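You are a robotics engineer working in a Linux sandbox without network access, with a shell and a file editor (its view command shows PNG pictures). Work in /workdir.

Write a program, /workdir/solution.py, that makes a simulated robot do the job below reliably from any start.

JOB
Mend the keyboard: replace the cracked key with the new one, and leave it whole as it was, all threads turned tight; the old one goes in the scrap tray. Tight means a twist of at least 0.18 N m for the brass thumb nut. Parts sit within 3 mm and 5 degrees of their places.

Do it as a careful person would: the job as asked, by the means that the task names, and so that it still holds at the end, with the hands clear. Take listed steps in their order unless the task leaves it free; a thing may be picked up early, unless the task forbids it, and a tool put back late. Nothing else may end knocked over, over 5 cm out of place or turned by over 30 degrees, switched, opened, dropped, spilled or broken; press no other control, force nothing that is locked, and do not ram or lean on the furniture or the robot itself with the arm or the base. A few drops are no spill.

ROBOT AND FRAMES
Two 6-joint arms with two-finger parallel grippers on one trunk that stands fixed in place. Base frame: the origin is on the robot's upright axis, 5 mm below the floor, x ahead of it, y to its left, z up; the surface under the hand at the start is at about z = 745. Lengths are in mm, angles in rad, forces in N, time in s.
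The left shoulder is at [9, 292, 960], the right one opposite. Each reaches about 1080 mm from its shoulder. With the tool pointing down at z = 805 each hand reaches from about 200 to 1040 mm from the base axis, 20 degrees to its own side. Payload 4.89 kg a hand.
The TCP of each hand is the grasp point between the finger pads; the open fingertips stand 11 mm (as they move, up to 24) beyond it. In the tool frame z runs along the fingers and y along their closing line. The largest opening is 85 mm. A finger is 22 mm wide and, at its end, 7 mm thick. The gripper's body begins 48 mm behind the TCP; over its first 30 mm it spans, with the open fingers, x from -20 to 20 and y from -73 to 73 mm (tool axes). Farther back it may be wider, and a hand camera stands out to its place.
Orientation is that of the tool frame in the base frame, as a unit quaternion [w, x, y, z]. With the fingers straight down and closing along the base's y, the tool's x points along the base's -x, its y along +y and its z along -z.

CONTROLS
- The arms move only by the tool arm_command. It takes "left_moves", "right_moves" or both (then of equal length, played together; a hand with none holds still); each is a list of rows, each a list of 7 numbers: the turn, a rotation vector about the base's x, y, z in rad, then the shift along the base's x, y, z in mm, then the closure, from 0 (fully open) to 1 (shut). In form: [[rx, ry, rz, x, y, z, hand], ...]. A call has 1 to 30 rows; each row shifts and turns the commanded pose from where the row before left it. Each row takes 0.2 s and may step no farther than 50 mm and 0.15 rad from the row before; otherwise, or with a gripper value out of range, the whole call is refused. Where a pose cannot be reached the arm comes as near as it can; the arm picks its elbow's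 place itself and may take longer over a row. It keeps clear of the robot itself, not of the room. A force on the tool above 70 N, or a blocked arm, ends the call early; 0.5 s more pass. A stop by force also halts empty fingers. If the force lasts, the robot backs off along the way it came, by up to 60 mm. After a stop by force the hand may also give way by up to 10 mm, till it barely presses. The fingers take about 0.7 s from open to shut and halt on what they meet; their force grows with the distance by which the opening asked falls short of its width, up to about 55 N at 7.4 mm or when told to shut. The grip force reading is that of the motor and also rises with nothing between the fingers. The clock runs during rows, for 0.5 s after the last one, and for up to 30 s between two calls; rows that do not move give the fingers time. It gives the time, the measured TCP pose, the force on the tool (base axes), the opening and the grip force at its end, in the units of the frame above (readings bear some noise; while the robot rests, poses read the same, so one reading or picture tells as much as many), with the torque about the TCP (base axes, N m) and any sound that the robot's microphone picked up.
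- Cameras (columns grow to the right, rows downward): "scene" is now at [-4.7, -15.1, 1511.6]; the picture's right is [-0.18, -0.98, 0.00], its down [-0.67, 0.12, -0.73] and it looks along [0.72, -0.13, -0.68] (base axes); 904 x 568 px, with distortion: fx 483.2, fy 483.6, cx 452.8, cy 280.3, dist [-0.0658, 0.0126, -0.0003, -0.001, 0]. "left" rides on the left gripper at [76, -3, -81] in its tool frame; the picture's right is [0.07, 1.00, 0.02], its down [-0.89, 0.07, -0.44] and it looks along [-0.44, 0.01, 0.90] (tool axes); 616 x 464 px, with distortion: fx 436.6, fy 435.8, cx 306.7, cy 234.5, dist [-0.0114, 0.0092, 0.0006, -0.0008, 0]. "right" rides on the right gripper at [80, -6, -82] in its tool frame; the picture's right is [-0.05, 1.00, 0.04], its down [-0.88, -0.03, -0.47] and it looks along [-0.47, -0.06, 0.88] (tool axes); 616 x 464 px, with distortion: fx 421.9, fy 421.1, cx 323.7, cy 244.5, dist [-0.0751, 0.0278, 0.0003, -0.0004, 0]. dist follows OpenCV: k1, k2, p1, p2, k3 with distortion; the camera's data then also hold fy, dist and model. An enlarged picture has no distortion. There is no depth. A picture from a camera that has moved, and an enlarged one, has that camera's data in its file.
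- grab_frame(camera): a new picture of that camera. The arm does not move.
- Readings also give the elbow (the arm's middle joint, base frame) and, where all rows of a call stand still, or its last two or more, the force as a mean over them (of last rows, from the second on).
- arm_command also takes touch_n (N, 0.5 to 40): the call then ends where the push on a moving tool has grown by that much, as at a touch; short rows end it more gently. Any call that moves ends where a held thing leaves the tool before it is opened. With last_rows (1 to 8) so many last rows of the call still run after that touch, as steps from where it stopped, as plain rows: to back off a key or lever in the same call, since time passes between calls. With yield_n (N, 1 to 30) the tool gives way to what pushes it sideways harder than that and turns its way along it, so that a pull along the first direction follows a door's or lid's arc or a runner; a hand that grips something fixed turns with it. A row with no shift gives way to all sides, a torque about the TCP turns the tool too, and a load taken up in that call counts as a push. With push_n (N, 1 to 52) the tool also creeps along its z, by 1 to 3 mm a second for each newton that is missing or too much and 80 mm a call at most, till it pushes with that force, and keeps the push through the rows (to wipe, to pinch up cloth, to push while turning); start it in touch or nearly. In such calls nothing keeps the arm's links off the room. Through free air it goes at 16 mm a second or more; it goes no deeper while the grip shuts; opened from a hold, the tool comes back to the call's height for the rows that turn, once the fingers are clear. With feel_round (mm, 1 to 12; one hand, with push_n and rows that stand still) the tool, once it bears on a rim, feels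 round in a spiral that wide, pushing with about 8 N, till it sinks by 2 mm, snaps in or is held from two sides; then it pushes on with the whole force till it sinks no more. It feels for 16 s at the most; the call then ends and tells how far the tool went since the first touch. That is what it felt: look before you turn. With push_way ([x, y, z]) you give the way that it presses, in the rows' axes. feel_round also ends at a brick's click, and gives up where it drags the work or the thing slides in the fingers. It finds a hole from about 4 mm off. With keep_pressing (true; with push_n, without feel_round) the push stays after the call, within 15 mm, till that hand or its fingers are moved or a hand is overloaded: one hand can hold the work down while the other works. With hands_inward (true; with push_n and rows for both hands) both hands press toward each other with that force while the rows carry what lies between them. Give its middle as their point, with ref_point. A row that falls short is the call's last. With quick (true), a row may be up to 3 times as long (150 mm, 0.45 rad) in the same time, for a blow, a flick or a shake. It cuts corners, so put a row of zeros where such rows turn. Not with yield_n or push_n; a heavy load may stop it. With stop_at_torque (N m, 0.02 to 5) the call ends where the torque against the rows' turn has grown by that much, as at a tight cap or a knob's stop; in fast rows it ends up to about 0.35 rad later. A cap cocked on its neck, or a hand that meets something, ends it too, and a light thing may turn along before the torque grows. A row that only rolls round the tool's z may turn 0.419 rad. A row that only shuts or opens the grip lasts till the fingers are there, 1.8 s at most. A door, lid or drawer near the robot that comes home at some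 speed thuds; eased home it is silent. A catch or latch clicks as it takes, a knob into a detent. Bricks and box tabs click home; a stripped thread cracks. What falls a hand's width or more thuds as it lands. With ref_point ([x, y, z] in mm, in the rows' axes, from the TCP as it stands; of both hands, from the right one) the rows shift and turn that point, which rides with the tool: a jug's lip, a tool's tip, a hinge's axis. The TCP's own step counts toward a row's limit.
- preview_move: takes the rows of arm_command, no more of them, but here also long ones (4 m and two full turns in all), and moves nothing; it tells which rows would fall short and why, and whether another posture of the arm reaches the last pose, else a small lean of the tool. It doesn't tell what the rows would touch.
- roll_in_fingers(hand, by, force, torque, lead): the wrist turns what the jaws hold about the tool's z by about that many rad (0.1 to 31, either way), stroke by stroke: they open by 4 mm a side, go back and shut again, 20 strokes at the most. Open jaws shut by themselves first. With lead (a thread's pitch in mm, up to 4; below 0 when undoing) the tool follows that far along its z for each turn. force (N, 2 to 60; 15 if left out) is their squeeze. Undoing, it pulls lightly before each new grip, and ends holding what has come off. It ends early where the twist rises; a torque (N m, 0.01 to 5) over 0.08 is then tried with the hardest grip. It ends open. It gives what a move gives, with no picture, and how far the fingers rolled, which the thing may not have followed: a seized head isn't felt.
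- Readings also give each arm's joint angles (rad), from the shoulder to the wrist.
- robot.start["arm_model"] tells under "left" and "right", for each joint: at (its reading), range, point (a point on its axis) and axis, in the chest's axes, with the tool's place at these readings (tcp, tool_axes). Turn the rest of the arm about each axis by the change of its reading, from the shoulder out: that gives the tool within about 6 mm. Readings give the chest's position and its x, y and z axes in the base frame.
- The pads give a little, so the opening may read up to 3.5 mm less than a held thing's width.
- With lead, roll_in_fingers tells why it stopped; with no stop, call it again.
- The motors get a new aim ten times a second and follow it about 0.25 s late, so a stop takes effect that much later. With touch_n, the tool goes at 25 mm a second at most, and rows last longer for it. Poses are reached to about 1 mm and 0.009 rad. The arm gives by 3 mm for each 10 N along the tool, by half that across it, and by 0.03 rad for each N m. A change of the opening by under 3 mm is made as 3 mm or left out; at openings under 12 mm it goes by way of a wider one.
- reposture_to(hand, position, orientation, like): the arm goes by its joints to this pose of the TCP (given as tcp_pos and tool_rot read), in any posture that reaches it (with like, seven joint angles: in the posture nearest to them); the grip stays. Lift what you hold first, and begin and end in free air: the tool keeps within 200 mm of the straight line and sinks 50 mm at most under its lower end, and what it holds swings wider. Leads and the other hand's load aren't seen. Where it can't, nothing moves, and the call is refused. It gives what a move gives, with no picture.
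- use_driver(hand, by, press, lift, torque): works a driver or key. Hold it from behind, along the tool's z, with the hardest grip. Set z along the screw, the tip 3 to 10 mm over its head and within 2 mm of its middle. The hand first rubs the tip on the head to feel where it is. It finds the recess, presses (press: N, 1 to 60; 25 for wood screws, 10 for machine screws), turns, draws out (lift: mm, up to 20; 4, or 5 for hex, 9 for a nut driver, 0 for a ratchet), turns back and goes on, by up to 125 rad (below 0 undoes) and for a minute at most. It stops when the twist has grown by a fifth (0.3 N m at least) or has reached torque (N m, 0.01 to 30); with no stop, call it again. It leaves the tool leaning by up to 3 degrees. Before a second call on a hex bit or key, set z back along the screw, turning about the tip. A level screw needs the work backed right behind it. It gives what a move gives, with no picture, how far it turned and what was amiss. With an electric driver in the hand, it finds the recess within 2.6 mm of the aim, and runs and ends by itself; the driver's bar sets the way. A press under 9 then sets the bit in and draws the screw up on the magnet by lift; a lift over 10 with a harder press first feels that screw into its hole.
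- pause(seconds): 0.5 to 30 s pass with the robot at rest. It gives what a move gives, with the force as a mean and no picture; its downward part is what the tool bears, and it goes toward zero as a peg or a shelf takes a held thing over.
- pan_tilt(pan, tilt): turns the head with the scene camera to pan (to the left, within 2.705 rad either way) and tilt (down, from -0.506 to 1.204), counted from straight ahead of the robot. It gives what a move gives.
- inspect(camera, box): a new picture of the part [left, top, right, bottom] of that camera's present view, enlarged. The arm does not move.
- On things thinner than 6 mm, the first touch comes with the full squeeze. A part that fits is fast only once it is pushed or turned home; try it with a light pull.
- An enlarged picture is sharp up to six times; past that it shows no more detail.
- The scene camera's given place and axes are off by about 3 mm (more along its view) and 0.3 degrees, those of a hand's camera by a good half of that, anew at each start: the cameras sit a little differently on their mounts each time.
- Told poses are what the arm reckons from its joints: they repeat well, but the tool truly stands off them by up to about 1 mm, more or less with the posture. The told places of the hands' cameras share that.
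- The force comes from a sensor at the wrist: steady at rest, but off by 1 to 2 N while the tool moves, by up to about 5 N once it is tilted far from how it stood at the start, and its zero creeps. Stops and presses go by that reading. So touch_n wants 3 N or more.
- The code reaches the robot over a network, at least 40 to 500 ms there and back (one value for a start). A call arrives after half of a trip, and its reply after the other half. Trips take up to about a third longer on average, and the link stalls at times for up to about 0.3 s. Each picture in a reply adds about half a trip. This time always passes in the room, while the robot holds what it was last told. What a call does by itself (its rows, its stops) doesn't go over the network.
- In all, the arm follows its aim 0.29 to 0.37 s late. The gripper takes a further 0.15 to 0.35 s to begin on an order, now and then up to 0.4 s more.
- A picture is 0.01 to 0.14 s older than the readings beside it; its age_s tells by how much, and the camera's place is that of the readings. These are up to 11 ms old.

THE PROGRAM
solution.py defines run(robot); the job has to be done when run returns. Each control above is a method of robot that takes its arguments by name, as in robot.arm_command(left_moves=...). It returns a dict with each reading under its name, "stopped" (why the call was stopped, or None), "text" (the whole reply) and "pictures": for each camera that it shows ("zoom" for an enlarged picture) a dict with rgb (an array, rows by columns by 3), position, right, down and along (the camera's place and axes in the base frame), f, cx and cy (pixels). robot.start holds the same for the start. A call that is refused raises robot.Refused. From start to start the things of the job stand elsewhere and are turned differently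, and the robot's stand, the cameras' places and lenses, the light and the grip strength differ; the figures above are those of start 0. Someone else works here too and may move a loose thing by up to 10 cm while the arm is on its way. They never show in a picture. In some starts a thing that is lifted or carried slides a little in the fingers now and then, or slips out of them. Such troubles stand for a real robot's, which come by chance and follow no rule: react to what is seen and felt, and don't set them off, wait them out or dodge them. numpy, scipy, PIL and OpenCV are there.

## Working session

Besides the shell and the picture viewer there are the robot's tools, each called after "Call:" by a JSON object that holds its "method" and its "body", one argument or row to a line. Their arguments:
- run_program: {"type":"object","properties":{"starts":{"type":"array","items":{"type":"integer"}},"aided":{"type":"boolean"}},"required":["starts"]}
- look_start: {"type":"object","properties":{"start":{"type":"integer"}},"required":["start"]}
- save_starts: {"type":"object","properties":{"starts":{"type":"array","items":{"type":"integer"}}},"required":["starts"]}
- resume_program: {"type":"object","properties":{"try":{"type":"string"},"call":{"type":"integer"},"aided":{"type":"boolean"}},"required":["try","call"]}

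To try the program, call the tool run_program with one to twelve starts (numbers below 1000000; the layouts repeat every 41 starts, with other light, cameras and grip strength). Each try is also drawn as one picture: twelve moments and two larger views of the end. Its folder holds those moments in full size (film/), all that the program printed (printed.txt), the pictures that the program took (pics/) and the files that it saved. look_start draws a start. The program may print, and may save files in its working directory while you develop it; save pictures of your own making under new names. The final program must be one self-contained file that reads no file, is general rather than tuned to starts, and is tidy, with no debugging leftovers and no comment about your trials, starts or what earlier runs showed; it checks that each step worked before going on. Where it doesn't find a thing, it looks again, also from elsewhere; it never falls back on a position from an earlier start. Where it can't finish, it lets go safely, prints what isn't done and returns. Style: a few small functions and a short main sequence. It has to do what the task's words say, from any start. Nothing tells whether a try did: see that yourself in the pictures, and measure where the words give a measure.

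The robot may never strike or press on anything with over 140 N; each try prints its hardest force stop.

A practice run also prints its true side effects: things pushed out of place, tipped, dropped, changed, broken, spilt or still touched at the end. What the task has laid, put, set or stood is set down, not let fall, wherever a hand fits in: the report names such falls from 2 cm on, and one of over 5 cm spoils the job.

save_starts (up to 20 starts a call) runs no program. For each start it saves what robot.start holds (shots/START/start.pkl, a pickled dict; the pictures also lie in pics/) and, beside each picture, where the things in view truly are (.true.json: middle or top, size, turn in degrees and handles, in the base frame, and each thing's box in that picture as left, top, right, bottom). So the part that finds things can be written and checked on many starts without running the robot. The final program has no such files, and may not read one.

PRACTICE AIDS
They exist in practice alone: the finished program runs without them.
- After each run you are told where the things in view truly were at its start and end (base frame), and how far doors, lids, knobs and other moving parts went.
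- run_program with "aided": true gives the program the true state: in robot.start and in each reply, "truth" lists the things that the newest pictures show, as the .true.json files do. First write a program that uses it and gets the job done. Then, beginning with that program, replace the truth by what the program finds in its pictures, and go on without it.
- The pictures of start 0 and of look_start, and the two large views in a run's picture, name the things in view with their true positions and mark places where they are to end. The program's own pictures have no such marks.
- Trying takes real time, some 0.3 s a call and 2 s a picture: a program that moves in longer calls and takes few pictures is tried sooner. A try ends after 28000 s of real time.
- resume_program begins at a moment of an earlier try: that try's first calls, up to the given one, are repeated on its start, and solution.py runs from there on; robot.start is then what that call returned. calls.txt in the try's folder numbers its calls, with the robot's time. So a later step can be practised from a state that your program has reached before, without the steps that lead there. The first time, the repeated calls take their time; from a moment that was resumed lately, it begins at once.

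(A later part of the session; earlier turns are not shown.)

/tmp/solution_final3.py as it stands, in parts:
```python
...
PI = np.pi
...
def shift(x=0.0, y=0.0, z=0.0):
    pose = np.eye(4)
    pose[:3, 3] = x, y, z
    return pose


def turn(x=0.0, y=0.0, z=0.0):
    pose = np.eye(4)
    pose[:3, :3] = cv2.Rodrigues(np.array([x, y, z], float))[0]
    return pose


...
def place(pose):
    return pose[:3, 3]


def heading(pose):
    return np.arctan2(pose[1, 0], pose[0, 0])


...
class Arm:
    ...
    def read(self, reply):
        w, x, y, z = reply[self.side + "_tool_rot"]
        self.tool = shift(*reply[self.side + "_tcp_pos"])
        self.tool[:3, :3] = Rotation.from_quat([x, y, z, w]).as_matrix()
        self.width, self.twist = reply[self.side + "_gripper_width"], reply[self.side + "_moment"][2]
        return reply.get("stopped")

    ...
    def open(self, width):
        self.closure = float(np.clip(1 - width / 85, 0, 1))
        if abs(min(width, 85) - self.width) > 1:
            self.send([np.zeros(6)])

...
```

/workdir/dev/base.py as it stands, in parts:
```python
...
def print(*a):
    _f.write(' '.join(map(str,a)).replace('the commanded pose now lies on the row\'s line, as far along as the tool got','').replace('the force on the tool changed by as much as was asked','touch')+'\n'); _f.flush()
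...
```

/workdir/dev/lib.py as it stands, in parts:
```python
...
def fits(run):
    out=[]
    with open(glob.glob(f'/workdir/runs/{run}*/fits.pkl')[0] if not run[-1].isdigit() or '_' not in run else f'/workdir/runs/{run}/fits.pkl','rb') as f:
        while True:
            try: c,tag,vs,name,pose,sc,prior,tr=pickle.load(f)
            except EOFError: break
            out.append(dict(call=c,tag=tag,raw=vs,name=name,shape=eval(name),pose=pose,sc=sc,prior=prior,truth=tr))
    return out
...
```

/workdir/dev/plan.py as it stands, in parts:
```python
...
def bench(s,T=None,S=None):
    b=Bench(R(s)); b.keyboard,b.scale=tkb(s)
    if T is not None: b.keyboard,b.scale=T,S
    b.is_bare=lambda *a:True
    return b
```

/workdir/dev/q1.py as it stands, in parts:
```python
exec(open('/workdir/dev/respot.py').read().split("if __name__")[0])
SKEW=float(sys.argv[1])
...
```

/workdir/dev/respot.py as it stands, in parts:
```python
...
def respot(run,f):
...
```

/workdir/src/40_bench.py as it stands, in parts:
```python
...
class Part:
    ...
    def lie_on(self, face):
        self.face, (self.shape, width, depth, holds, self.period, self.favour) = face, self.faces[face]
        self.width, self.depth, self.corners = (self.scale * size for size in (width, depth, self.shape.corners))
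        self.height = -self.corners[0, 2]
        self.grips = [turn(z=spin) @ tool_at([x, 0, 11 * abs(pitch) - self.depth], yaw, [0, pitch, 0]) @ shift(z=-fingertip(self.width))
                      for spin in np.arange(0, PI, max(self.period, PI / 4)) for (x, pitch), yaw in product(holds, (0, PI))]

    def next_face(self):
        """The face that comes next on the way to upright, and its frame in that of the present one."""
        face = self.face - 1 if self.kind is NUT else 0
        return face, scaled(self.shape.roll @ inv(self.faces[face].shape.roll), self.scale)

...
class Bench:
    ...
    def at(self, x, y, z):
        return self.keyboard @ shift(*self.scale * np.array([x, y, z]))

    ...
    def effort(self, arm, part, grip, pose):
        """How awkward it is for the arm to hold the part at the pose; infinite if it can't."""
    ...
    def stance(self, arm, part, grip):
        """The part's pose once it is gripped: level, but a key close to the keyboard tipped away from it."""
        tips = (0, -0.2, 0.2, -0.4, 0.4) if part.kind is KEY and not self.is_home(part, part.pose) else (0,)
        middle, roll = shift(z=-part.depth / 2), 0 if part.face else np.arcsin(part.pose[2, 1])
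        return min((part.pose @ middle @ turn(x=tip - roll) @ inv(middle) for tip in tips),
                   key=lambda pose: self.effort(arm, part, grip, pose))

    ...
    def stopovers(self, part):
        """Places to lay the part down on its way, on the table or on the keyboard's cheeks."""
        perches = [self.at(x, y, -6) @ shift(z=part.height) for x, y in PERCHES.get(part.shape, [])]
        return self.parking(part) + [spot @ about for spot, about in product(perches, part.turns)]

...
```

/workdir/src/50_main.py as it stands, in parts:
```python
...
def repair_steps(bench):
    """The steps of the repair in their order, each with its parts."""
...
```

```bash
cd /workdir && cat src/50_main* src/30_arm*
```

```text
# ---------------------------------------------------------------- the job

def persist(bench, step, *parts):
    """Work at a step till it is done; after a mishap, free the hands and look for its parts again."""
    reason = "it does not stay in its place"
    for _ in range(12):
        try:
            bench.let_go()
            for part in parts:
                bench.locate(part)
            if step(*parts):
                return
        except Trouble as trouble:
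            log('!! TROUBLE', trouble)  #dev
            print(f"Mishap: {trouble}.")
            reason = trouble
    raise Trouble(reason)


def repair_steps(bench):
    """The steps of the repair in their order, each with its parts."""
    board = bench.add("name board", BOARD_FACES, seat=BOARD_SEAT, entry=22)
    nuts = [bench.add("thumb nut", NUT_FACES, seat=seat, entry=14) for seat in NUT_SEATS]
    rail = bench.add("stop rail", RAIL_FACES, seat=RAIL_SEAT, entry=26)
    old = bench.add("cracked key", OLD_KEY_FACES, seat=KEY_SEAT)
    new = bench.add("new key", NEW_KEY_FACES, seat=KEY_SEAT, entry=26, spare=True)
    tray = bench.add("scrap tray", TRAY_FACES, spare=True)
    return [*((bench.take_off, part) for part in (board, *nuts, rail)),
            (bench.scrap, old, tray),
            *((bench.put_on, part) for part in (new, rail, *nuts, board))]


def run(robot):
    spy(robot)  #dev
    bench, steps = Bench(robot), []
    try:
        bench.find_keyboard()
        persist(bench, bench.calibrate)
        steps = repair_steps(bench)
        while steps:
            persist(bench, *steps[0])
            del steps[0]
        print("The keyboard is mended.")
    except (Trouble, robot.Refused) as trouble:
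        left = [f"{step.__name__.replace('_', ' ')} the {part.name}" for step, part, *_ in steps]
        print(f"Stopped: {trouble}. Not done:", ", ".join(left) or "the whole repair")
    bench.withdraw()
    final()  #dev
# ---------------------------------------------------------------- arms

def lean_and_yaw(tool):
    """A tool's orientation as a lean away from straight down and a yaw about its own axis."""
    axis = np.cross(tool[:3, 2], UP)
    lean = unit(axis) * np.arccos(np.clip(-tool[2, 2], -1, 1))
    return lean, heading(turn(*-lean) @ tool @ DOWN)


def tool_at(point, yaw, lean=(0, 0, 0)):
    return shift(*point) @ turn(*lean) @ turn(z=yaw) @ DOWN


class Arm:
    """One arm with its gripper and its camera."""

    def __init__(self, robot, side):
        self.robot, self.side = robot, side
        self.base = np.add(robot.start["chest position"], robot.start["arm_model"][side]["point"][0])
        self.rest = tool_at(self.base + [370, 50 * np.sign(self.base[1]), 240], 0)
        self.read(robot.start)
        self.closure, self.load = 0.0, None
        self.camera = Camera(robot, side, self)

    def read(self, reply):
        w, x, y, z = reply[self.side + "_tool_rot"]
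        self.tool = shift(*reply[self.side + "_tcp_pos"])
        self.tool[:3, :3] = Rotation.from_quat([x, y, z, w]).as_matrix()
        self.width, self.twist = reply[self.side + "_gripper_width"], reply[self.side + "_moment"][2]
        self.force = np.array(reply[self.side + "_ft_force"])  #dev
        return reply.get("stopped")

    def send(self, steps, **options):
        """Play the steps and come to rest; tell why they were stopped, if they were."""
        rows = [[*map(float, step), self.closure] for step in (*steps, *np.zeros((2, 6)))]
        for first in range(0, len(rows), 30):
            stopped = self.read(self.robot.arm_command(**{self.side + "_moves": rows[first:first + 30]}, **options))
            if self.load and ("left the tool" in str(stopped) or self.width < self.load.width - 5):
                part, self.load = self.load, None
                part.pose, part.known = self.tool @ part.hold, False
                raise Trouble(f"the {part.name} slipped out of the fingers")
            if stopped:
                return stopped
        return None

    def open(self, width):
        self.closure = float(np.clip(1 - width / 85, 0, 1))
        if abs(min(width, 85) - self.width) > 1:
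            self.send([np.zeros(6)])

    def bearing(self, tool):
        """The direction in which the arm points from its base to hold the tool so."""
        wrist = carry(tool, [0, 0, -242]) - self.base
        return np.arctan2(wrist[1], wrist[0]) + np.sign(self.base[1]) * np.arcsin(134 / max(norm(wrist[:2]), 134))

    def roll(self, tool):
        return wrap(lean_and_yaw(tool)[1] - self.bearing(tool))

    def links(self, tool):
        """Centres of 45 mm balls that cover the arm's underside; None if out of reach or at the other hand."""
        ahead = turn(z=self.bearing(tool))[:3, 0]
        inward = np.cross(ahead, UP) * np.sign(self.base[1])
        hand = carry(tool, [0, 0, -242])
        knee = hand - 100 * unit(np.cross(tool[:3, 2], np.cross(UP, ahead)))
        wrist = knee - 134 * inward
        span = wrist - self.base
        if not 250 < norm(span) < 803 or abs(self.roll(tool)) > 2.75 or norm(hand - place(self.rest) * [1, -1, 1]) < 190:
            return None
        along = (425 ** 2 - 392 ** 2 + span @ span) / (2 * norm(span))
        raised = np.cross(unit(span), np.cross(UP, ahead))
        elbow = self.base + along * unit(span) + np.sqrt(425 ** 2 - along ** 2) * raised - 15 * UP
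        bones = [(self.base + 138 * inward - 15 * UP, elbow + 138 * inward), (elbow, wrist),
                 (wrist, knee), (knee, hand), (hand, carry(tool, [0, 0, -20])), (hand, carry(tool, [75, 0, -95]))]
        return np.vstack([np.linspace(a, b, 9) for a, b in bones])

    def path(self, a, b, stride=40):
        """Poses from a to b on a straight line, turning the way round that the wrist allows."""
        leans = lean_and_yaw(a)[0], lean_and_yaw(b)[0]
        yaws = self.bearing(a) + self.roll(a), self.bearing(b) + self.roll(b)
        angle = abs(yaws[1] - yaws[0]) + norm(leans[1] - leans[0])
        count = 2 + int(max(norm(place(b) - place(a)) / stride, angle / 0.14))
        return [tool_at(*state) for state in
                zip(np.linspace(place(a), place(b), count), np.linspace(*yaws, count), np.linspace(*leans, count))]

    def follow(self, poses, **options):
        return self.send(map(step_between, poses, poses[1:]), **options)

    def move(self, goal, stride=40, **options):
        return self.follow(self.path(self.tool, goal, stride), **options)

    def settle(self, goal):
        """Go to a nearby pose as exactly as the arm can."""
        for _ in range(3):
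            if np.all(abs(step_between(self.tool, goal)) < [0.006] * 3 + [0.6] * 3):
                return
            if self.move(goal, stride=15):
                break
        if norm(place(goal) - place(self.tool)) > 3:
            raise Trouble(f"the {self.side} arm did not get where it was sent")

    def lower(self, goal, gently, force=4):
        """Go down to the goal, the last stretch slowly, or till a touch. Returns the height left."""
        above = shift(z=min(gently, self.tool[2, 3] - goal[2, 3])) @ goal
        self.follow(self.path(self.tool, above, 5) + self.path(above, goal, 1.5)[1:], touch_n=force)
        log('lower', round(self.tool[2, 3] - goal[2, 3], 1), self.force, self.width)  #dev
        return self.tool[2, 3] - goal[2, 3]

    def wiggle(self, radius):
        """Press lightly and feel round in a spiral, so that a held part finds its pins."""
        phase = np.linspace(0, 1, 31)
        swing = np.minimum(phase / 0.85, (1 - phase) / 0.15)
        around = radius * swing * np.exp(6j * PI * phase)
        twist = 0.005 * radius * swing * np.sin(10 * PI * phase)
        self.send(np.diff(np.c_[0 * phase, 0 * phase, twist, around.real, around.imag, 0 * phase], axis=0),
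                  push_n=3, push_way=[0, 0, -1])

    def roll_nut(self, way, torque):
        """Roll a nut on (1) or off (-1) about the tool's axis till something stops it."""
        for _ in range(6):
            reply = self.robot.roll_in_fingers(hand=self.side, by=31 * way, force=15, torque=torque, lead=way)
            log('roll', reply['stopped'], reply[self.side + '_tcp_pos'], reply[self.side + '_gripper_width'], {k: v for k, v in reply.items() if 'roll' in k or 'sound' in k})  #dev
            if self.read(reply):
                break
```

```bash
cd /workdir && sed -n 245,305p src/40_bench.py; cat src/20_see.py src/25_fit.py src/26_search.py
```

```text
            return reads_along(views, pose, self.scale) == (part.face == 1)
        low, high = (0.18, np.inf) if part.spare else (-0.2, 0.02)
        return part.shape is not KEY or low < front_tint(views, pose, self.scale) < high

    def floors(self, part, point):
        """Planes near the point on which the part may lie: the table, and after a fall the keyboard or a slope off it."""
        x, y, _ = carry(inv(self.keyboard), point) / self.scale
        fell = part.pose is not None and abs(x) < 240
        levels = [TABLE_LEVEL + 3, -30, -12, 0, 14] if fell else [TABLE_LEVEL + 3]
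        slopes = np.copysign([0.3, 0.45], x) if fell and part.kind is not NUT else []
        return ([self.at(x, y, z) for z in levels]
                + [self.at(np.copysign(113, x), y, -6) @ turn(y=slope) @ shift(np.copysign(50, x)) for slope in slopes])

    def sightings(self, part, views, point, radius, face):
        """Likely places near the point for the part on this face: quality, face and pose.
        A seated rail or key hides some of its edges, which the quality allows for."""
        part.lie_on(face)
        guesses = [] if part.pose is None or face else [self.keyboard @ part.seat]
        ends = [turn(z=yaw) for yaw in np.arange(0, part.period, PI)]
        for floor in self.floors(part, point):
            top = floor @ shift(z=part.height)
            found = search(views, part.shape, top, radius, [self.scale], 2.5, 40)
            poses = [part.turned_like(pose, part.pose) @ end for (pose, _), end in product(found, ends)]
            guesses += [pose for pose in poses if self.may_be(part, views, pose)][:4 * len(ends)]
            guesses += [] if part.pose is None else [top @ turn(z=heading(part.pose) - heading(top))]
        freedom = [5, 5, 7, 0.1, 0.1, 0.05, 0.005] if len(views) > 1 else [5, 5, 2, 0, 0, 0.05]
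        fits = [fit(views, part.shape, guess, self.scale, freedom, WIDE + FINE[2:]) for guess in guesses]
        return [(quality * (1.5 if part.shape in (RAIL, KEY) and self.is_home(part, pose) else part.favour), face, pose)
                for pose, _, quality in fits if self.may_be(part, views, pose)]

    def spot(self, part, views, point, radius):
        """The best of the sightings on any face."""
        found = [one for face in range(len(part.faces)) if views for one in self.sightings(part, views, point, radius, face)]
        spotted(self, part, views, found, point)  #dev
        return max(found, key=lambda one: one[0], default=(0, 0, None))

    def whereabouts(self, part):
        """Points near which to look for the part: where it last was, where the scene camera spots it, then all round."""
        if part.pose is not None:
            yield np.r_[place(part.pose)[:2], self.at(0, 0, -20)[2, 3]]
        self.rest()
        sides = [place(self.at(x, -50, TABLE_LEVEL)) for x in (300, -300)]
        views = [self.scene.look(side + 330 * np.array([[1, 0, 0], [0, 1, 0], [-1, 0, 0], [0, -1, 0]])) for side in sides]
        found = [self.spot(part, [view], side, 200) for view, side in zip(views, sides)]
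        yield from (place(pose) for quality, _, pose in sorted(found, key=lambda one: -one[0]) if quality > 0.2)
        yield from (place(self.at(x, y, -20)) for x, y in product((200, 400, 0, -200, -400), (-10, -180)))

    def locate(self, part):
        """Find the part, on the table or on the keyboard, unless its place is known."""
        if part.known:
            return
        for point in self.whereabouts(part):
            quality, face, pose = self.spot(part, self.close_views(part, point), point, 125)
            if 0.27 < quality <= 0.35:
                quality, face, pose = self.spot(part, self.close_views(part, place(pose)), place(pose), 40)
            if quality > 0.35:
                part.lie_on(face)
                part.pose, part.known = part.turned_like(pose, self.keyboard if part.period == ROUND else pose), True
                return
        raise Trouble(f"the {part.name} was not found")

# ---------------------------------------------------------------- seeing

def camera_pose(picture):
    pose = shift(*picture["position"])
    pose[:3, :3] = np.transpose([picture["right"], picture["down"], picture["along"]])
    return pose


def project(picture, eye, points):
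    local = carry(inv(eye), points)
    return local[..., :2] / np.maximum(local[..., 2:], 1) * picture["f"] + [picture["cx"], picture["cy"]]


def sample(image, pixels):
    return cv2.remap(image, pixels.astype(np.float32), None, cv2.INTER_LINEAR, borderMode=cv2.BORDER_REPLICATE)


class View:
    """An undistorted picture in log colour, with the poses of its camera and of the hand that bore it."""

    def __init__(self, picture, eye, tool=None, width=0):
        self.picture, self.eye, self.tool, self.width = picture, eye, tool, width
        self.image = np.log(cv2.GaussianBlur(picture["rgb"].astype(np.float32), (0, 0), 0.8) + 30)

    def pixels(self, points):
        return project(self.picture, self.eye, points)

    def shows(self, points):
        """Which of the points lie in the picture and are not behind the fingers."""
        pixels = self.pixels(points)
        seen = np.all((pixels > 3) & (pixels < np.array(self.image.shape[1::-1]) - 4), axis=1)
        if self.tool is not None:
            back = inv(self.tool)
            seen &= fingers(round(self.width)).cast(place(back @ self.eye), carry(back, points))[0] > 1
        return seen


def blueness(views, pose, scale, x0, x1):
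    """How blue a stretch of the top of the key at this pose is."""
    points = carry(pose, scale * np.linspace([x0, 0, -12], [x1, 0, -12], 20))
    colours = np.vstack([sample(view.image, view.pixels(points)[None])[0, view.shows(points)] for view in views])
    return np.median(colours[:, 2] - colours[:, 0]) if len(colours) else np.nan


def front_tint(views, pose, scale):
    """How much bluer the key's front is than its wooden tail: the new key's is white, the cracked key's yellowed."""
    return blueness(views, pose, scale, -155, -40) - blueness(views, pose, scale, 20, 135)


def yellowed_key(views, keyboard, scale):
    """The note of the keyboard's white key whose head is the yellowest."""
    keys = [keyboard @ shift(scale * x) @ turn(z=PI / 2) for x in HEADS]
    return "CDEFGAB"[np.nanargmin([blueness(views, key, scale, -220, -190) for key in keys])]


def reads_along(views, pose, scale):
    """Whether "ONE OCTAVE" on the flat name board runs along the pose's x: then its widest gap comes early."""
    strip = carry(pose, scale * np.dstack(np.meshgrid(np.arange(-50, 51), np.arange(-10, 11), 0)))
    ink = np.median([np.ptp(sample(view.image, view.pixels(strip))[..., 0], axis=0) for view in views], axis=0)
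    letters = np.flatnonzero(ink >= np.mean(np.percentile(ink, [5, 75])))
    return letters[np.diff(letters).argmax()] < letters.mean()


class Camera:
    """The scene camera or a hand's; `error` is what its told pose is off by."""

    def __init__(self, robot, name, arm=None):
        self.robot, self.name, self.arm = robot, name, arm
        self.lens = robot.grab_frame(camera=name)["pictures"][name]
        self.error = np.eye(4)

    def look(self, points=None, arm=None):
        """A picture of the whole view, or one enlarged around the points, in which the arm may be."""
        size, arm = np.array(self.lens["rgb"].shape[1::-1]), self.arm or arm
        low, high = 0 * size, size
        if points is not None:
            pixels = np.clip(project(self.lens, camera_pose(self.lens), points), 0, size)
            half = size / 2 * np.clip(max((np.ptp(pixels, axis=0) + 30) / size), 0.2, 1)
            middle = np.clip((pixels.min(0) + pixels.max(0)) / 2, half, size - half)
            low, high = middle - half, middle + half
        picture = self.robot.inspect(camera=self.name, box=[round(x) for x in (*low, *high)])["pictures"]["zoom"]
        return View(picture, camera_pose(picture) @ self.error, arm and arm.tool, arm and arm.width)


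WIDE, FINE = (10, 8, 6, 4, 3), (6, 4, 2.5, 1.5, 1, 1)   # how far to look for edges, round by round


def edges(view, shape, pose, scale, framed=True):
    """The shape's edge points that the view shows: indices, base points, sideways steps and signs of contrast."""
    eye = carry(inv(pose), place(view.eye)) / scale
    rays = shape.points - eye
    length = norm(rays, axis=1)
    aside = unit(np.cross(rays, shape.tangents)) * length[:, None] / view.picture["f"]
    probes = np.vstack([shape.points + k * aside for k in (0, -1, 1)])
    (depth, _, _), (_, before, after) = (x.reshape(3, -1) for x in shape.cast(eye, probes, pose[2, :3]))
    contrast = np.nan_to_num(after) - np.nan_to_num(before)
    points = carry(pose, scale * shape.points)
    seen = (depth > 1 - 0.6 / length) & ((abs(contrast) > 0.1) | (np.isnan(before) != np.isnan(after)))
    index = np.flatnonzero(seen & view.shows(points) if framed else seen)
    signs = np.sign(contrast) * (abs(contrast) > 0.95)
    return index, points[index], scale * aside[index] @ pose[:3, :3].T, signs[index]


def match(view, shape, pose, scale, reach):
    """The picture's edges within reach (mm) of the shape's: indices, pixels, normals, mm a pixel and strengths."""
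    index, points, aside, signs = edges(view, shape, pose, scale)
    if not len(index):
        return index, np.zeros((0, 2)), np.zeros((0, 2)), np.zeros(0), np.zeros(0)
    pixels = view.pixels(points)
    along = unit(view.pixels(points + shape.tangents[index] @ pose[:3, :3].T) - pixels)
    normals = along[:, ::-1] * [-1, 1]
    normals *= np.sign(((view.pixels(points + aside) - pixels) * normals).sum(1))[:, None]
    grain = carry(inv(view.eye), points)[:, 2] / view.picture["f"]
    span = np.maximum(reach / grain, 2.0)
    steps = np.arange(-int(2 * span.max()) - 2, int(2 * span.max()) + 3) / 2
    line = pixels[:, None] + steps[:, None] * normals[:, None]
    profiles = np.array([sample(view.image, line + k * along[:, None]) for k in (-1, 0, 1)])
    slope, skew = np.mean(profiles[:, :, 2:] - profiles[:, :, :-2], axis=0), (profiles[2] - profiles[0])[:, 1:-1]
    strength = norm(slope, axis=2) * (slope.sum(2) * signs[:, None] >= 0)
    peak = (strength[:, 1:-1] >= strength[:, :-2]) & (strength[:, 1:-1] > strength[:, 2:])
    peak &= (strength > norm(skew, axis=2))[:, 1:-1]
    merit = peak * np.sqrt(strength[:, 1:-1]) * np.maximum(1 - (steps[2:-2] / span[:, None]) ** 2, 0)
    best, rows = merit.argmax(1), np.arange(len(index))
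    a, b, c = (strength[rows, best + k] for k in range(3))
    offset = steps[best + 2] + np.clip((c - a) / (4 * np.maximum(2 * b - a - c, 1e-6)), -0.25, 0.25)
    return index, pixels + offset[:, None] * normals, normals, grain, (merit.max(1) > 0) * b ** 2 / (b ** 2 + 0.04 ** 2)


def nudge(values):
    return shift(*values[:3]) @ turn(*values[3:6])


def fit(views, shape, pose, scale, freedom, reaches=FINE):
    """Refine a pose. `freedom` gives the expected size of each unknown: shift and turn in the shape's
    axes, then optionally its scale and the shift and turn of the camera (which corrects the views).
    Returns the pose, the scale and the share of the edges that agree with the pictures:
    of those along the shape or of those across it, whichever is less (the tray's ends may be out of view)."""
    freedom = np.r_[freedom, np.zeros(13 - len(freedom))]
    basis, total = np.diag(freedom)[freedom > 0], 0

    def misses(change):
        points = carry(pose @ nudge(change), scale * (1 + change[6]) * shape.points)
        return np.concatenate([((project(view.picture, view.eye @ nudge(change[7:]), points[index]) - pixels) * normals).sum(1)
                               for view, (index, pixels, normals, _, _) in zip(views, found)])

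    for reach in reaches:
        found = [match(view, shape, pose, scale, reach) for view in views]
        grain, trust = (np.concatenate([x[k] for x in found]) for k in (3, 4))
        if len(trust) < 8:
            return pose, scale, 0.0
        start = left = misses(np.zeros(13))
        slopes = np.transpose([(misses(0.01 * row) - start) / 0.01 for row in basis])
        for slack in (1.0, 0.5, 0.25, 0.25):
            width = np.maximum(slack * reach / grain, 0.5)
            weighted = slopes.T * trust / (1 + (left / width) ** 2) ** 2
            step = -np.linalg.solve(weighted @ slopes + np.eye(len(basis)), weighted @ start + total)
            left = start + slopes @ step
        change, total = step @ basis, total + step
        pose, scale = pose @ nudge(change), scale * (1 + change[6])
        for view in views:
            view.eye = view.eye @ nudge(change[7:])
    agreement = trust * np.exp(-(left / np.maximum(0.7 / grain, 1.0)) ** 2)
    along = shape.tangents[np.concatenate([x[0] for x in found]), 0] ** 2
    shares = [share for share in (along, 1 - along) if shape is not TRAY or share.sum() > 3]
    return pose, scale, min(agreement @ share / (share.sum() + 1) for share in shares)


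def best_fit(views, shape, guesses, freedom, reaches=FINE):
    fits = [fit(views, shape, pose, scale, freedom, reaches) for pose, scale in guesses]
    return max(fits, key=lambda found: found[2], default=(np.eye(4), 1, 0))


def edge_maps(view, grid):
    """How clearly the picture grows lighter at the grid's points: in 16 directions, then in these or their opposites."""
    fine = cv2.resize(view.pixels(grid), None, fx=2, fy=2)
    image = cv2.GaussianBlur(sample(view.image, fine), (0, 0), 0.8)
    dy, dx = np.gradient(image, axis=(0, 1))
    slopes = [dx * np.cos(k * PI / 8) + dy * np.sin(k * PI / 8) for k in range(8)]
    sizes = [norm(slope, axis=2) for slope in slopes]
    clear = [np.maximum(sizes[k] - 1.5 * sizes[k - 4], 0) / (sizes[k] + 0.03) for k in range(8)]
    maps = [cv2.dilate(np.float32(clear[k] * (sign * slopes[k].sum(2) > 0)), np.ones((3, 3)))
            for sign, k in product((1, -1), range(8))]
    maps = [cv2.resize(one, grid.shape[1::-1], interpolation=cv2.INTER_AREA) for one in maps]
    return np.array(maps + [np.maximum(maps[k], maps[k - 8]) for k in range(16)])


def search(views, shape, frame, radius, scales, grain, count=5):
    """The likeliest poses and scales of the shape in the frame's plane, within the radius of its origin."""
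    above = View(dict(views[0].picture, rgb=np.zeros((1, 1, 3)), f=3000), shift(z=2000) @ DOWN)
    _, points, aside, signs = edges(above, shape, np.eye(4), 1, framed=False)
    chosen = np.flatnonzero(points[:, 2] > -13)
    points, aside, signs = (x[chosen[::1 + len(chosen) // 150]] for x in (points, aside, signs))
    extent = norm(points[:, :2], axis=1).max() * max(scales)
    half, margin = int(radius / grain), int(extent / grain) + 1
    axis = grain * np.arange(-half - margin, half + margin + 1)
    levels = 6 * np.round(points[:, 2] / 6)
    maps = {z: sum(edge_maps(view, carry(frame, np.dstack(np.meshgrid(axis, axis, z)))) for view in views) for z in set(levels)}
    best, found = np.zeros((2 * half + 1,) * 2, np.float32), np.zeros((2 * half + 1,) * 2 + (2,))
    for yaw, scale in product(np.arange(0, 2 * PI, min(2.5 * grain / extent, 0.2)), scales):
        cells = np.round(carry(turn(z=yaw), scale * points)[:, :2] / grain).astype(int) + margin
        ways = np.round((np.arctan2(aside[:, 1], aside[:, 0]) + yaw) * 8 / PI + 8 * (signs < 0)).astype(int) % 16
        score = sum(maps[z][way][y:y + 2 * half + 1, x:x + 2 * half + 1]
                    for z, way, (x, y) in zip(levels, ways + 16 * (signs == 0), cells))
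        found[score > best] = yaw, scale
        best = np.maximum(best, score)
    peaks = np.argwhere(best == cv2.dilate(best, np.ones((5, 5))))
    return [(frame @ shift(axis[x + margin], axis[y + margin]) @ turn(z=found[y, x, 0]), found[y, x, 1])
            for y, x in sorted(peaks, key=lambda peak: -best[tuple(peak)])[:count]]
```

```bash
cd /workdir && ls dev runs | tail -80; cat dev/dry.py dev/plan.py dev/respot.py dev/ed.py dev/L.sh dev/R.sh
```

```text
033_start22
033_start23
033_start24
034_start21
035_start21
035_start300
035_start301
035_start302
035_start303
035_start62
035_start63
035_start65
036_start300
036_start410
036_start412
036_start413
036_start415
036_start416
036_start417
036_start418
036_start419
036_start420
037_start25
037_start26
037_start27
037_start28
037_start29
037_start30
037_start31
037_start32
037_start33
037_start34
039_start27
039_start31
039_start34
040_start27
041_start27
042_start27
043_start27
044_start27
044_start500
044_start501
044_start502
044_start503
044_start504
044_start68
044_start72
045_start504
045_start505
045_start506
045_start507
045_start508
045_start509
045_start510
045_start512
045_start513
046_start508
047_start508
048_start514
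048_start515
048_start516
048_start517
048_start518
048_start520
048_start521
048_start68
049_start35
049_start36
049_start37
049_start38
049_start39
049_start40
049_start601
049_start605
049_start616
049_start634
050_start39
050_start40
050_start605
050_start634
exec(open('/workdir/dev/plan.py').read())
from multiprocessing import Pool
TR=pickle.load(open('/workdir/dev/trays.pkl','rb'))
def dry(a):
    s,D,S,o=a; t0=time.process_time()
    b=bench(s,D,S); b.seen=b.keyboard; out=[]
    To,So=tkb(o)
    def rel(P): Q=inv(To)@P; Q[:3,3]*=b.scale/So; return D@Q
    def locate(p):
        if not p.known: p.pose,p.known=rel(TR[o][p.shape is KEY]),True
    def take(arm,part,grip):
        arm.load=part; part.hold=inv(grip); st=b.stance(arm,part,grip)
        lean=norm(lean_and_yaw(grip)[0])
        out.append('%s%s%s%d%s'%(part.name[0:3],arm.side[0].upper(),'(%.2f%s)'%(lean,'v'*int(grip[2,0]<-.45)) if lean>.5 or lean>.01 and part.kind is NUT else '',b.clearance(arm,st@grip),'~'*int(abs(st[2,1])>.1)))
    def lay(arm,goal):
        p=arm.load; p.pose=goal; p.tight=True; arm.load=None; out[-1]+='/%d'%b.clearance(arm,goal@inv(p.hold))
    b.locate,b.take,b.lay,b.mount=locate,take,lay,lay
    b.find_keyboard=b.calibrate=b.let_go=b.carry_over=b.confirm=b.look=lambda *a:True
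    global persist
    def persist(b,step,*parts):
        for _ in range(5):
            for p in parts: b.locate(p)
            if step(*parts): return
        raise Trouble("loop")
    try:
        for st in repair_steps(b): persist(b,*st)
        r=''
    except Trouble as t: r='!!!! '+str(t)
    return ' '.join(map(str,(s,o,place(b.at(0,-72,0)).round()[:2],'%d'%np.degrees(heading(D)),' '.join(out),r,'%ds'%(time.process_time()-t0))))
def at(x,y,deg,S=1.03): return shift(x,y,800)@turn(z=np.radians(deg))@shift(0,72*S),S
if __name__=='__main__':
    cases=eval(sys.argv[1])
    with Pool(2) as p:
        for r in p.imap(dry,cases): print(r,flush=True)
exec(open('/workdir/dev/lib.py').read())
class R:
    def __init__(s,n): s.start=start(n)
    def grab_frame(s,camera): return s.start
def bench(s,T=None,S=None):
    b=Bench(R(s)); b.keyboard,b.scale=tkb(s)
    if T is not None: b.keyboard,b.scale=T,S
    b.is_bare=lambda *a:True
    return b
# respot.py run[:call] ... : run Bench.spot again on saved close views
exec(open('/workdir/dev/plan.py').read())
def respot(run,f):
    s=int(run.split("start")[1]); b=bench(s if s%41<20 else 0); F=fits(run) if not isinstance(f['prior'],dict) else None
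    pr=f['prior']
    if F:
        b.keyboard=[x for x in F if x['tag']=='cal'][0]['pose']; b.scale=f['sc']; repair_steps(b)
        for p in b.parts: p.known=False
        part=b.parts[dict(NUT=2,BOARD=0,RAIL=3,KEY=5,TRAY=6)[f['name']]]; point=pr
    else:
        b.keyboard,b.scale=pr['kb'],f['sc']; repair_steps(b); point=pr['point']; part=b.parts[pr['index']]
        for p,(n,face,pose,known) in zip(b.parts,pr['parts']): p.lie_on(face); p.pose,p.known=pose,known
    return b,part,views(f),point
def spotted(b,part,vs,found,point):
    if not found: return print('nothing')
    q,face,pose=max(found,key=lambda f:f[0]); part.lie_on(face)
    print(part.name,'face',face,place(inv(b.keyboard)@pose).round(),'%.2f |'%heading(inv(b.keyboard)@pose),' '.join('%.2f'%max([0]+[f[0] for f in found if f[1]==k]) for k in range(len(part.faces))),error(part,pose),flush=True)
    IMS.extend(draw(v,[(part.shape,pose,b.scale)]) for v in vs)
IMS=[]
if __name__=='__main__':
  for a in sys.argv[1:]:
    run,*call=a.split(':')
    for f in fits(run):
        if f['tag']=='spot' and len(f['raw'])>1 and (f['call']==int(call[0]) if call else f['name']!='TRAY'):
            b,part,vs,point=respot(run,f); _S['truth']=f['truth']; print(run,f['call'],end=' ')
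            b.spot(part,vs,point,125)
  grid(IMS[:12],3,size=(520,390))
def sub(name,*pairs):
    import glob
    p=glob.glob(f'/workdir/src/{name}*')[0]; s=open(p).read()
    for a,b in zip(pairs[::2],pairs[1::2]):
        if isinstance(a,tuple):
            i=s.index(a[0]); j=s.index(a[1],i+1) if a[1] else len(s); s=s[:i]+b+s[j:]
        else:
            assert s.count(a)==1,(s.count(a),a); s=s.replace(a,b)
    open(p,'w').write(s)
#!/bin/bash
# L.sh run pattern
for d in /workdir/runs/$1*; do echo "## $(basename $d)"; grep -E "$2" $d/log.txt | sed 's/\[ */[/g; s/  */ /g; s/\. / /g; s/\.\]/]/g' | cut -c1-${3:-150}; done
#!/bin/bash
# R.sh run from to [pattern]
awk -v a=$2 -v b=$3 '$1>=a && $1<=b' /workdir/runs/$1/log.txt | grep -E "${4:-.}" | sed 's/\[ */[/g; s/  */ /g; s/\. / /g; s/\.\]/]/g' | cut -c1-${5:-140}; echo
```

```bash
cd /workdir && cat dev/lib.py; dev/R.sh 050_start39 140 200 "bring|TROUBLE|travel|spot" 170 | head -40; ls runs/050_start39 | head -20; ls shots | head -50
```

```text
import sys,glob,pickle,time,json
sys.path.insert(0,'/workdir/dev')
import vis
for f in sorted(glob.glob('/workdir/src/*.py')): exec(compile(open(f).read(),f,'exec'))
exec(open("/workdir/dev/spy.py").read())
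np.set_printoptions(suppress=True,precision=2,linewidth=200)
def tkb(s):
    o,y,sc=vis.true_frame(s); return shift(*o)@turn(z=y),sc
def load(s):
    V=pickle.load(open(sorted(glob.glob(f'/workdir/runs/*_start{s}/views.pkl'))[-1],'rb'))
    return {k:View(*v) for k,v in V.items()}
def draw(view,items,k=1,crop=None,gamma=.7):
    im=(255*(view.picture['rgb']/255.)**gamma).astype('u1')[...,::-1]
    im=cv2.resize(im,None,fx=k,fy=k,interpolation=cv2.INTER_CUBIC)
    for shape,pose,sc in items:
        i,p,a,sg=edges(view,shape,pose,sc)
        for q,s in zip(view.pixels(p),sg):
            cv2.circle(im,tuple(np.round(((q+.5)*k-.5)*16).astype(int)),16,(255,255,0) if s==0 else (0,255,0),-1,cv2.LINE_AA,4)
    return im
def grid(ims,cols,out='/tmp/a.png',size=None):
    if size: ims=[cv2.resize(i,size,interpolation=cv2.INTER_AREA) for i in ims]
    ims=ims+[0*ims[0]]*(-len(ims)%cols)
    cv2.imwrite(out,np.vstack([np.hstack(ims[i:i+cols]) for i in range(0,len(ims),cols)]))
def edge_report(shape,cases,minn=20,skip=lambda k:False):
    """per edge: outward offset and z offset"""
    lab=[]
    j=0
    for k,(o,z0,z1,t) in enumerate(shape.prisms):
        for e in range(len(o)):
            for zz in (z0,z1):
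                d=unit(o[(e+1)%len(o)]-o[e])
                while j<len(shape.points) and shape.points[j,2]==zz and np.allclose(shape.tangents[j,:2],d):
                    lab.append((k,e if len(o)==4 else -1,zz)); j+=1
    A={}
    for v,pose,sc in cases:
        idx,px,n,g,w=match(v,shape,pose,sc,2.0)
        P=shape.points[idx];out=np.cross(shape.tangents[idx],UP)
        f=lambda Q:((v.pixels(carry(pose,sc*Q))-px)*n).sum(1)
        r=f(P);J=np.c_[f(P+out)-r,f(P+UP)-r,f(P+[1,0,0])-r,f(P+[0,1,0])-r]
        for i,a,b,c in zip(idx,J,r,w): A.setdefault(lab[i],[]).append([*a,b,c])
    res={}
    for k in sorted(A):
        M=np.array(A[k])
        if len(M)<minn or skip(k): continue
        J=M[:,:4] if k[1]<0 else M[:,:2]; x=np.zeros(J.shape[1])
        for wd in (3,2,1,1,.6,.6,.6):
            w=M[:,5]/(1+((M[:,4]+J@x)/wd)**2)**2; x=-np.linalg.solve((J.T*w)@J+.1*np.eye(len(x)),(J.T*w)@M[:,4])
        o=shape.prisms[k[0]][0]
        if k[1]<0: c=o.mean(0); s=f'r{norm(o[0]-c)+x[0]:.2f} c({c[0]+x[2]:.2f},{c[1]+x[3]:.2f})'
        else: s=['y0','x1','y1','x0'][k[1]]+'=%.1f'%[o[0,1]-x[0],o[1,0]+x[0],o[2,1]+x[0],o[0,0]-x[0]][k[1]]
        res.setdefault(k[0],[]).append(f'{s} z{k[2]+x[1]:.1f} q{w.mean():.1f}')
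    for k in res: print(k,' | '.join(res[k]))
def undist(p):
    K=np.array([[p['f'],0,p['cx']],[0,p['fy'],p['cy']],[0,0,1]]);K2=K.copy();K2[1,1]=K[0,0]
    return dict(p,rgb=cv2.undistort(p['rgb'],K,np.array(p['dist']),None,K2))
def start(s): return pickle.load(open(f'/workdir/shots/{s%41}/start.pkl','rb'))
def fits(run):
    out=[]
    with open(glob.glob(f'/workdir/runs/{run}*/fits.pkl')[0] if not run[-1].isdigit() or '_' not in run else f'/workdir/runs/{run}/fits.pkl','rb') as f:
        while True:
            try: c,tag,vs,name,pose,sc,prior,tr=pickle.load(f)
            except EOFError: break
            out.append(dict(call=c,tag=tag,raw=vs,name=name,shape=eval(name),pose=pose,sc=sc,prior=prior,truth=tr))
    return out
def views(f): return [View(dict(p,rgb=cv2.imdecode(p['rgb'],1)),e,t,w) for p,e,t,w in f['raw']]
def orth(v,P,S,z,ra,rb,res=.1,grid=10):
    pic=dict(v.picture,position=place(v.eye),right=v.eye[:3,0],down=v.eye[:3,1],along=v.eye[:3,2])
    return vis.ortho(pic,carry(P,S*np.array([0,0,z])),S*P[:3,0],S*P[:3,1],ra,rb,res=res,grid=grid)
def zoom(v,shape,pose,sc,r=30,k=7,marks=True):
    x,y=v.pixels(carry(pose,sc*shape.corners.mean(0))).astype(int)
    p=dict(v.picture); p['rgb']=np.pad(p['rgb'],((r,r),(r,r),(0,0)))[y:y+2*r,x:x+2*r]; p['cx']-=x-r; p['cy']-=y-r
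    return draw(View(p,v.eye,v.tool,v.width),[(shape,pose,sc)]*marks,k)
 141 856 travel left [854.5 112.1 992.5] lift 0 miss [2.1 -2.9 3.4 0.2 0.4 -0.3] None
 143 860 travel left [871.2 74.3 995 ] lift 0 miss [-0 -2.8 -2 0.4 0.2 -0.2] None
 144 860 spotted scrap tray 3 face 0 [346.9 -59.8 -34.6] 1.801 0.80 no truth
 145 866 travel left [429.9 470.1 1200 ] lift 0 miss [-2 -2 -0 -0.5 0.3 -0.7] None
 147 866 spotted new key 1 face 1 [156.5 -80 -39.9] -1.627 0.28 0.38 0.34 ERR [-23.8 -0 4.9] tilt 90
 147 866 spotted new key 1 face 0 [-405.3 -31.6 -27.5] -3.109 0.29 0.22 0.20 ERR [554.8 -80.7 8.6] tilt 90
 148 875 travel right [886.2 -66.8 961.6] lift 0 miss [-0.5 -1.3 0.1 0.2 0.3 0 ] None
 151 882 travel right [854.7 -102.3 957.7] lift 0 miss [-0.9 -0.7 -2.3 -0.5 -0.4 -0.2] None
 153 886 travel right [898.5 -120.9 961.6] lift 0 miss [-2.6 -2.8 2.6 0.2 -0.8 0.8] None
 154 886 spotted new key 3 face 1 [156.6 -103.7 -44.8] -1.626 0.11 0.51 0.40 ERR [-0.3 1.7 0.4] tilt 90
 154 886 == bring new key right lean [0.6 0.4 -0 ] at [-80 0 11.9] to [171.1 338.5 256.8]
 155 896 travel right [849.1 -75.7 869.4] lift 0 miss [-2.2 1.9 1.4 0.4 0.4 -0.6] None
 164 923 travel right [430.4 -69.2 1060.4] lift 100 miss [-0.5 3.2 -3.2 0.6 0.1 0.6] None
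 171 944 travel right [429.9 -469.9 1200 ] lift 0 miss [4 0 2 0.3 -0.2 -0.3] None
 173 951 travel left [920.8 -663.9 870.6] lift 60 miss [-259 -275.6 -401.2 -214.9 327.1 95.7] None
 173 951 !! TROUBLE the left arm's way was blocked
 174 952 travel left [863.8 -655.6 870.6] lift 0 miss [-259.2 -278.4 -401 -158.2 317.8 95.1] None
 174 952 !! TROUBLE the left arm's way was blocked
 175 953 travel left [751.1 -259.9 870.6] lift 0 miss [-243.6 -250 -362 -41.8 -69.4 86.7] None
 175 953 !! TROUBLE the left arm's way was blocked
 176 954 travel left [751.1 -259.9 870.6] lift 0 miss [-221.6 -224 -323.9 -38.7 -61.2 76.5] None
 176 954 !! TROUBLE the left arm's way was blocked
 177 956 travel left [751.1 -259.9 870.6] lift 0 miss [-209 -203.7 -292.9 -35.9 -53.9 68.6] None
 177 956 !! TROUBLE the left arm's way was blocked
 178 957 travel left [751.1 -259.9 870.6] lift 0 miss [-189.5 -182.8 -263.8 -33.5 -47.2 61.6] None
 178 957 !! TROUBLE the left arm's way was blocked
 179 958 travel left [751.1 -259.9 870.6] lift 0 miss [-171.3 -162.8 -230.2 -31.6 -39.5 53.4] None
 179 958 !! TROUBLE the left arm's way was blocked
 180 959 travel left [751.1 -259.9 870.6] lift 0 miss [-159.4 -145.8 -202.3 -28.5 -33.4 47 ] None
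 180 959 !! TROUBLE the left arm's way was blocked
 181 960 travel left [751.1 -259.9 870.6] lift 0 miss [-148.3 -135.8 -192.8 -28.2 -29.9 42.4] None
 181 960 !! TROUBLE the left arm's way was blocked
 182 961 travel left [751.1 -259.9 870.6] lift 0 miss [-142 -132 -174.3 -27.1 -28 40.5] None
 182 961 !! TROUBLE the left arm's way was blocked
 183 962 travel left [751.1 -259.9 870.6] lift 0 miss [-139.7 -121.5 -165.1 -25.7 -24.7 37.5] None
 183 962 !! TROUBLE the left arm's way was blocked
 184 963 travel left [751.1 -259.9 870.6] lift 0 miss [-131.8 -116.9 -155.1 -25.7 -22.5 34.5] None
 190 977 travel left [429.9 470.1 1200 ] lift 60 miss [2 2 0 -1.4 -0.7 -0.7] None

calls.txt
film
film.png
fits.pkl
log.txt
pics
printed.txt
solution.py
0
1
10
11
12
13
14
15
16
17
18
19
2
20
21
22
23
24
25
26
27
28
29
3
30
31
32
33
34
4
5
6
7
8
9
```

Call:
{"method": "look_start", "body": {
  "start": 39
}}

```text
time: 0.0
left_tcp_pos: [551.1, 104.5, 1064.4]
left_tool_rot: [0.0, 0.0, 1.0, 0.0]
left_ft_force: [0.2, 0.1, -0.1]
left_moment: [-0.01, 0.02, 0.0]
left_gripper_width: 85.1
left_gripper_force: 0.0
left_joint angles: [0.339, 0.195, 0.0, 1.557, 1.752, 1.571, 0.339]
left_elbow: [134.9, 385.9, 1377.0]
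right_tcp_pos: [630.9, -455.7, 1083.6]
right_tool_rot: [0.0, -0.001, 1.0, 0.0]
right_ft_force: [-0.1, -0.1, 0.1]
right_moment: [0.01, -0.03, 0.0]
right_gripper_width: 85.1
right_gripper_force: 0.0
right_joint angles: [-0.298, 0.161, 0.0, 1.55, 1.709, 1.571, -0.302]
right_elbow: [126.9, -433.0, 1380.1]
chest position: [-0.1, 0.1, 960.0]
chest axes: [[1.0, 0.0, 0.0], [0.0, 1.0, 0.0], [0.0, 0.0, 1.0]]
head pan, tilt: [-0.103, 0.726]
pictures: runs/051_start39/pics/000_scene.png, runs/051_start39/pics/000_right.png, runs/051_start39/pics/000_left.png
```

View /workdir/runs/051_start39/pics/000_scene.png

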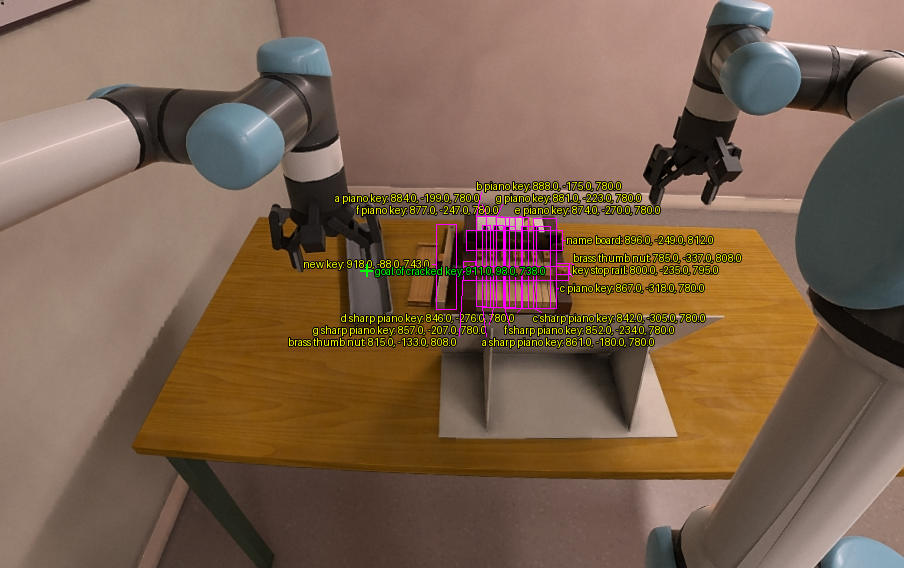

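View /workdir/runs/050_start39/film.png

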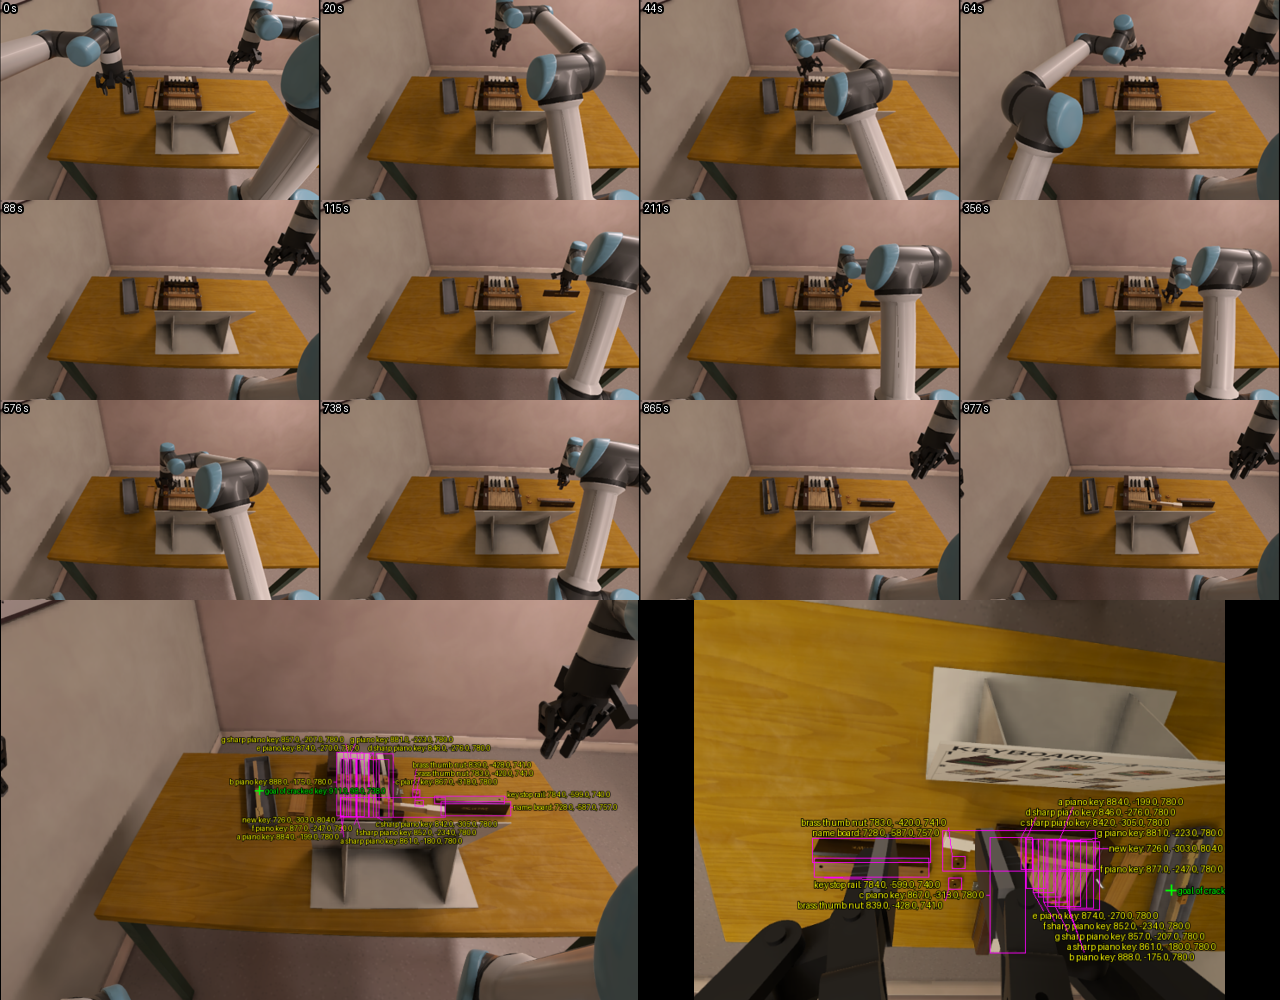

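```bash
cd /workdir && cat > /tmp/t39.py <<'E'
__name__='x'
exec(open('/workdir/dev/respot.py').read())
run='050_start39'
f=[f for f in fits(run) if f['tag']=='spot' and f['call']==154][0]
b=bench(39); pr=f['prior']
b.keyboard,b.scale=pr['kb'],f['sc']; repair_steps(b); part=b.parts[pr['index']]
for p,(n,face,pose,known) in zip(b.parts,pr['parts']): p.lie_on(face); p.pose,p.known=pose,known
part.lie_on(1); part.pose=f['pose']; part.known=True
print(place(inv(b.keyboard)@part.pose), heading(b.keyboard), place(b.keyboard))
for arm in b.arms:
    print(arm.side,'pick side',np.array([b.effort(arm,part,g,b.stance(arm,part,g)) for g in part.grips]).round())
face,frame=part.next_face()
side_pose=part.pose
for giver,taker in (b.arms,b.arms[::-1]):
    part.lie_on(1)
    meeting = shift(480, 0, b.at(0, 0, 260)[2, 3]) @ turn(z=0.6) @ turn(x=np.sign(giver.base[1]) * PI / 4)
    goals = [meeting @ about @ inv(frame) for about in part.turns]
    goals=[g for g in goals if g[2,2]>0]
    print('giver',giver.side,np.array([b.effort(giver,part,g,goals[0]) for g in part.grips]).round())
    part.lie_on(0)
    print(' taker at meeting',np.array([b.effort(taker,part,g,goals[0]@frame) for g in part.grips]).round())
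    st=b.stopovers(part)
    E=np.array([[b.effort(taker,part,g,s) for g in part.grips] for s in st])
    print(' taker best stop',E.min(0).round())
    print(' perches',E[-4:].round())
    print(' seat',np.array([b.effort(taker,part,g,b.keyboard@part.seat) for g in part.grips]).round())
E
python3 /tmp/t39.py
```

```text
Traceback (most recent call last):
  File "/tmp/t39.py", line 5, in <module>
    b=bench(39); pr=f['prior']
  File "<string>", line 6, in bench
  File "<string>", line 3, in __init__
  File "<string>", line 56, in start
FileNotFoundError: [Errno 2] No such file or directory: '/workdir/shots/39/start.pkl'
```

Call:
{"method": "save_starts", "body": {
  "starts": [35,36,37,38,39,40]
}}

```text
shots/35: start.pkl, pics/000_scene.true.json, pics/000_right.true.json, pics/000_left.true.json
shots/36: start.pkl, pics/000_scene.true.json, pics/000_right.true.json, pics/000_left.true.json
shots/37: start.pkl, pics/000_scene.true.json, pics/000_right.true.json, pics/000_left.true.json
shots/38: start.pkl, pics/000_scene.true.json, pics/000_right.true.json, pics/000_left.true.json
shots/39: start.pkl, pics/000_scene.true.json, pics/000_right.true.json, pics/000_left.true.json
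shots/40: start.pkl, pics/000_scene.true.json, pics/000_right.true.json, pics/000_left.true.json
```

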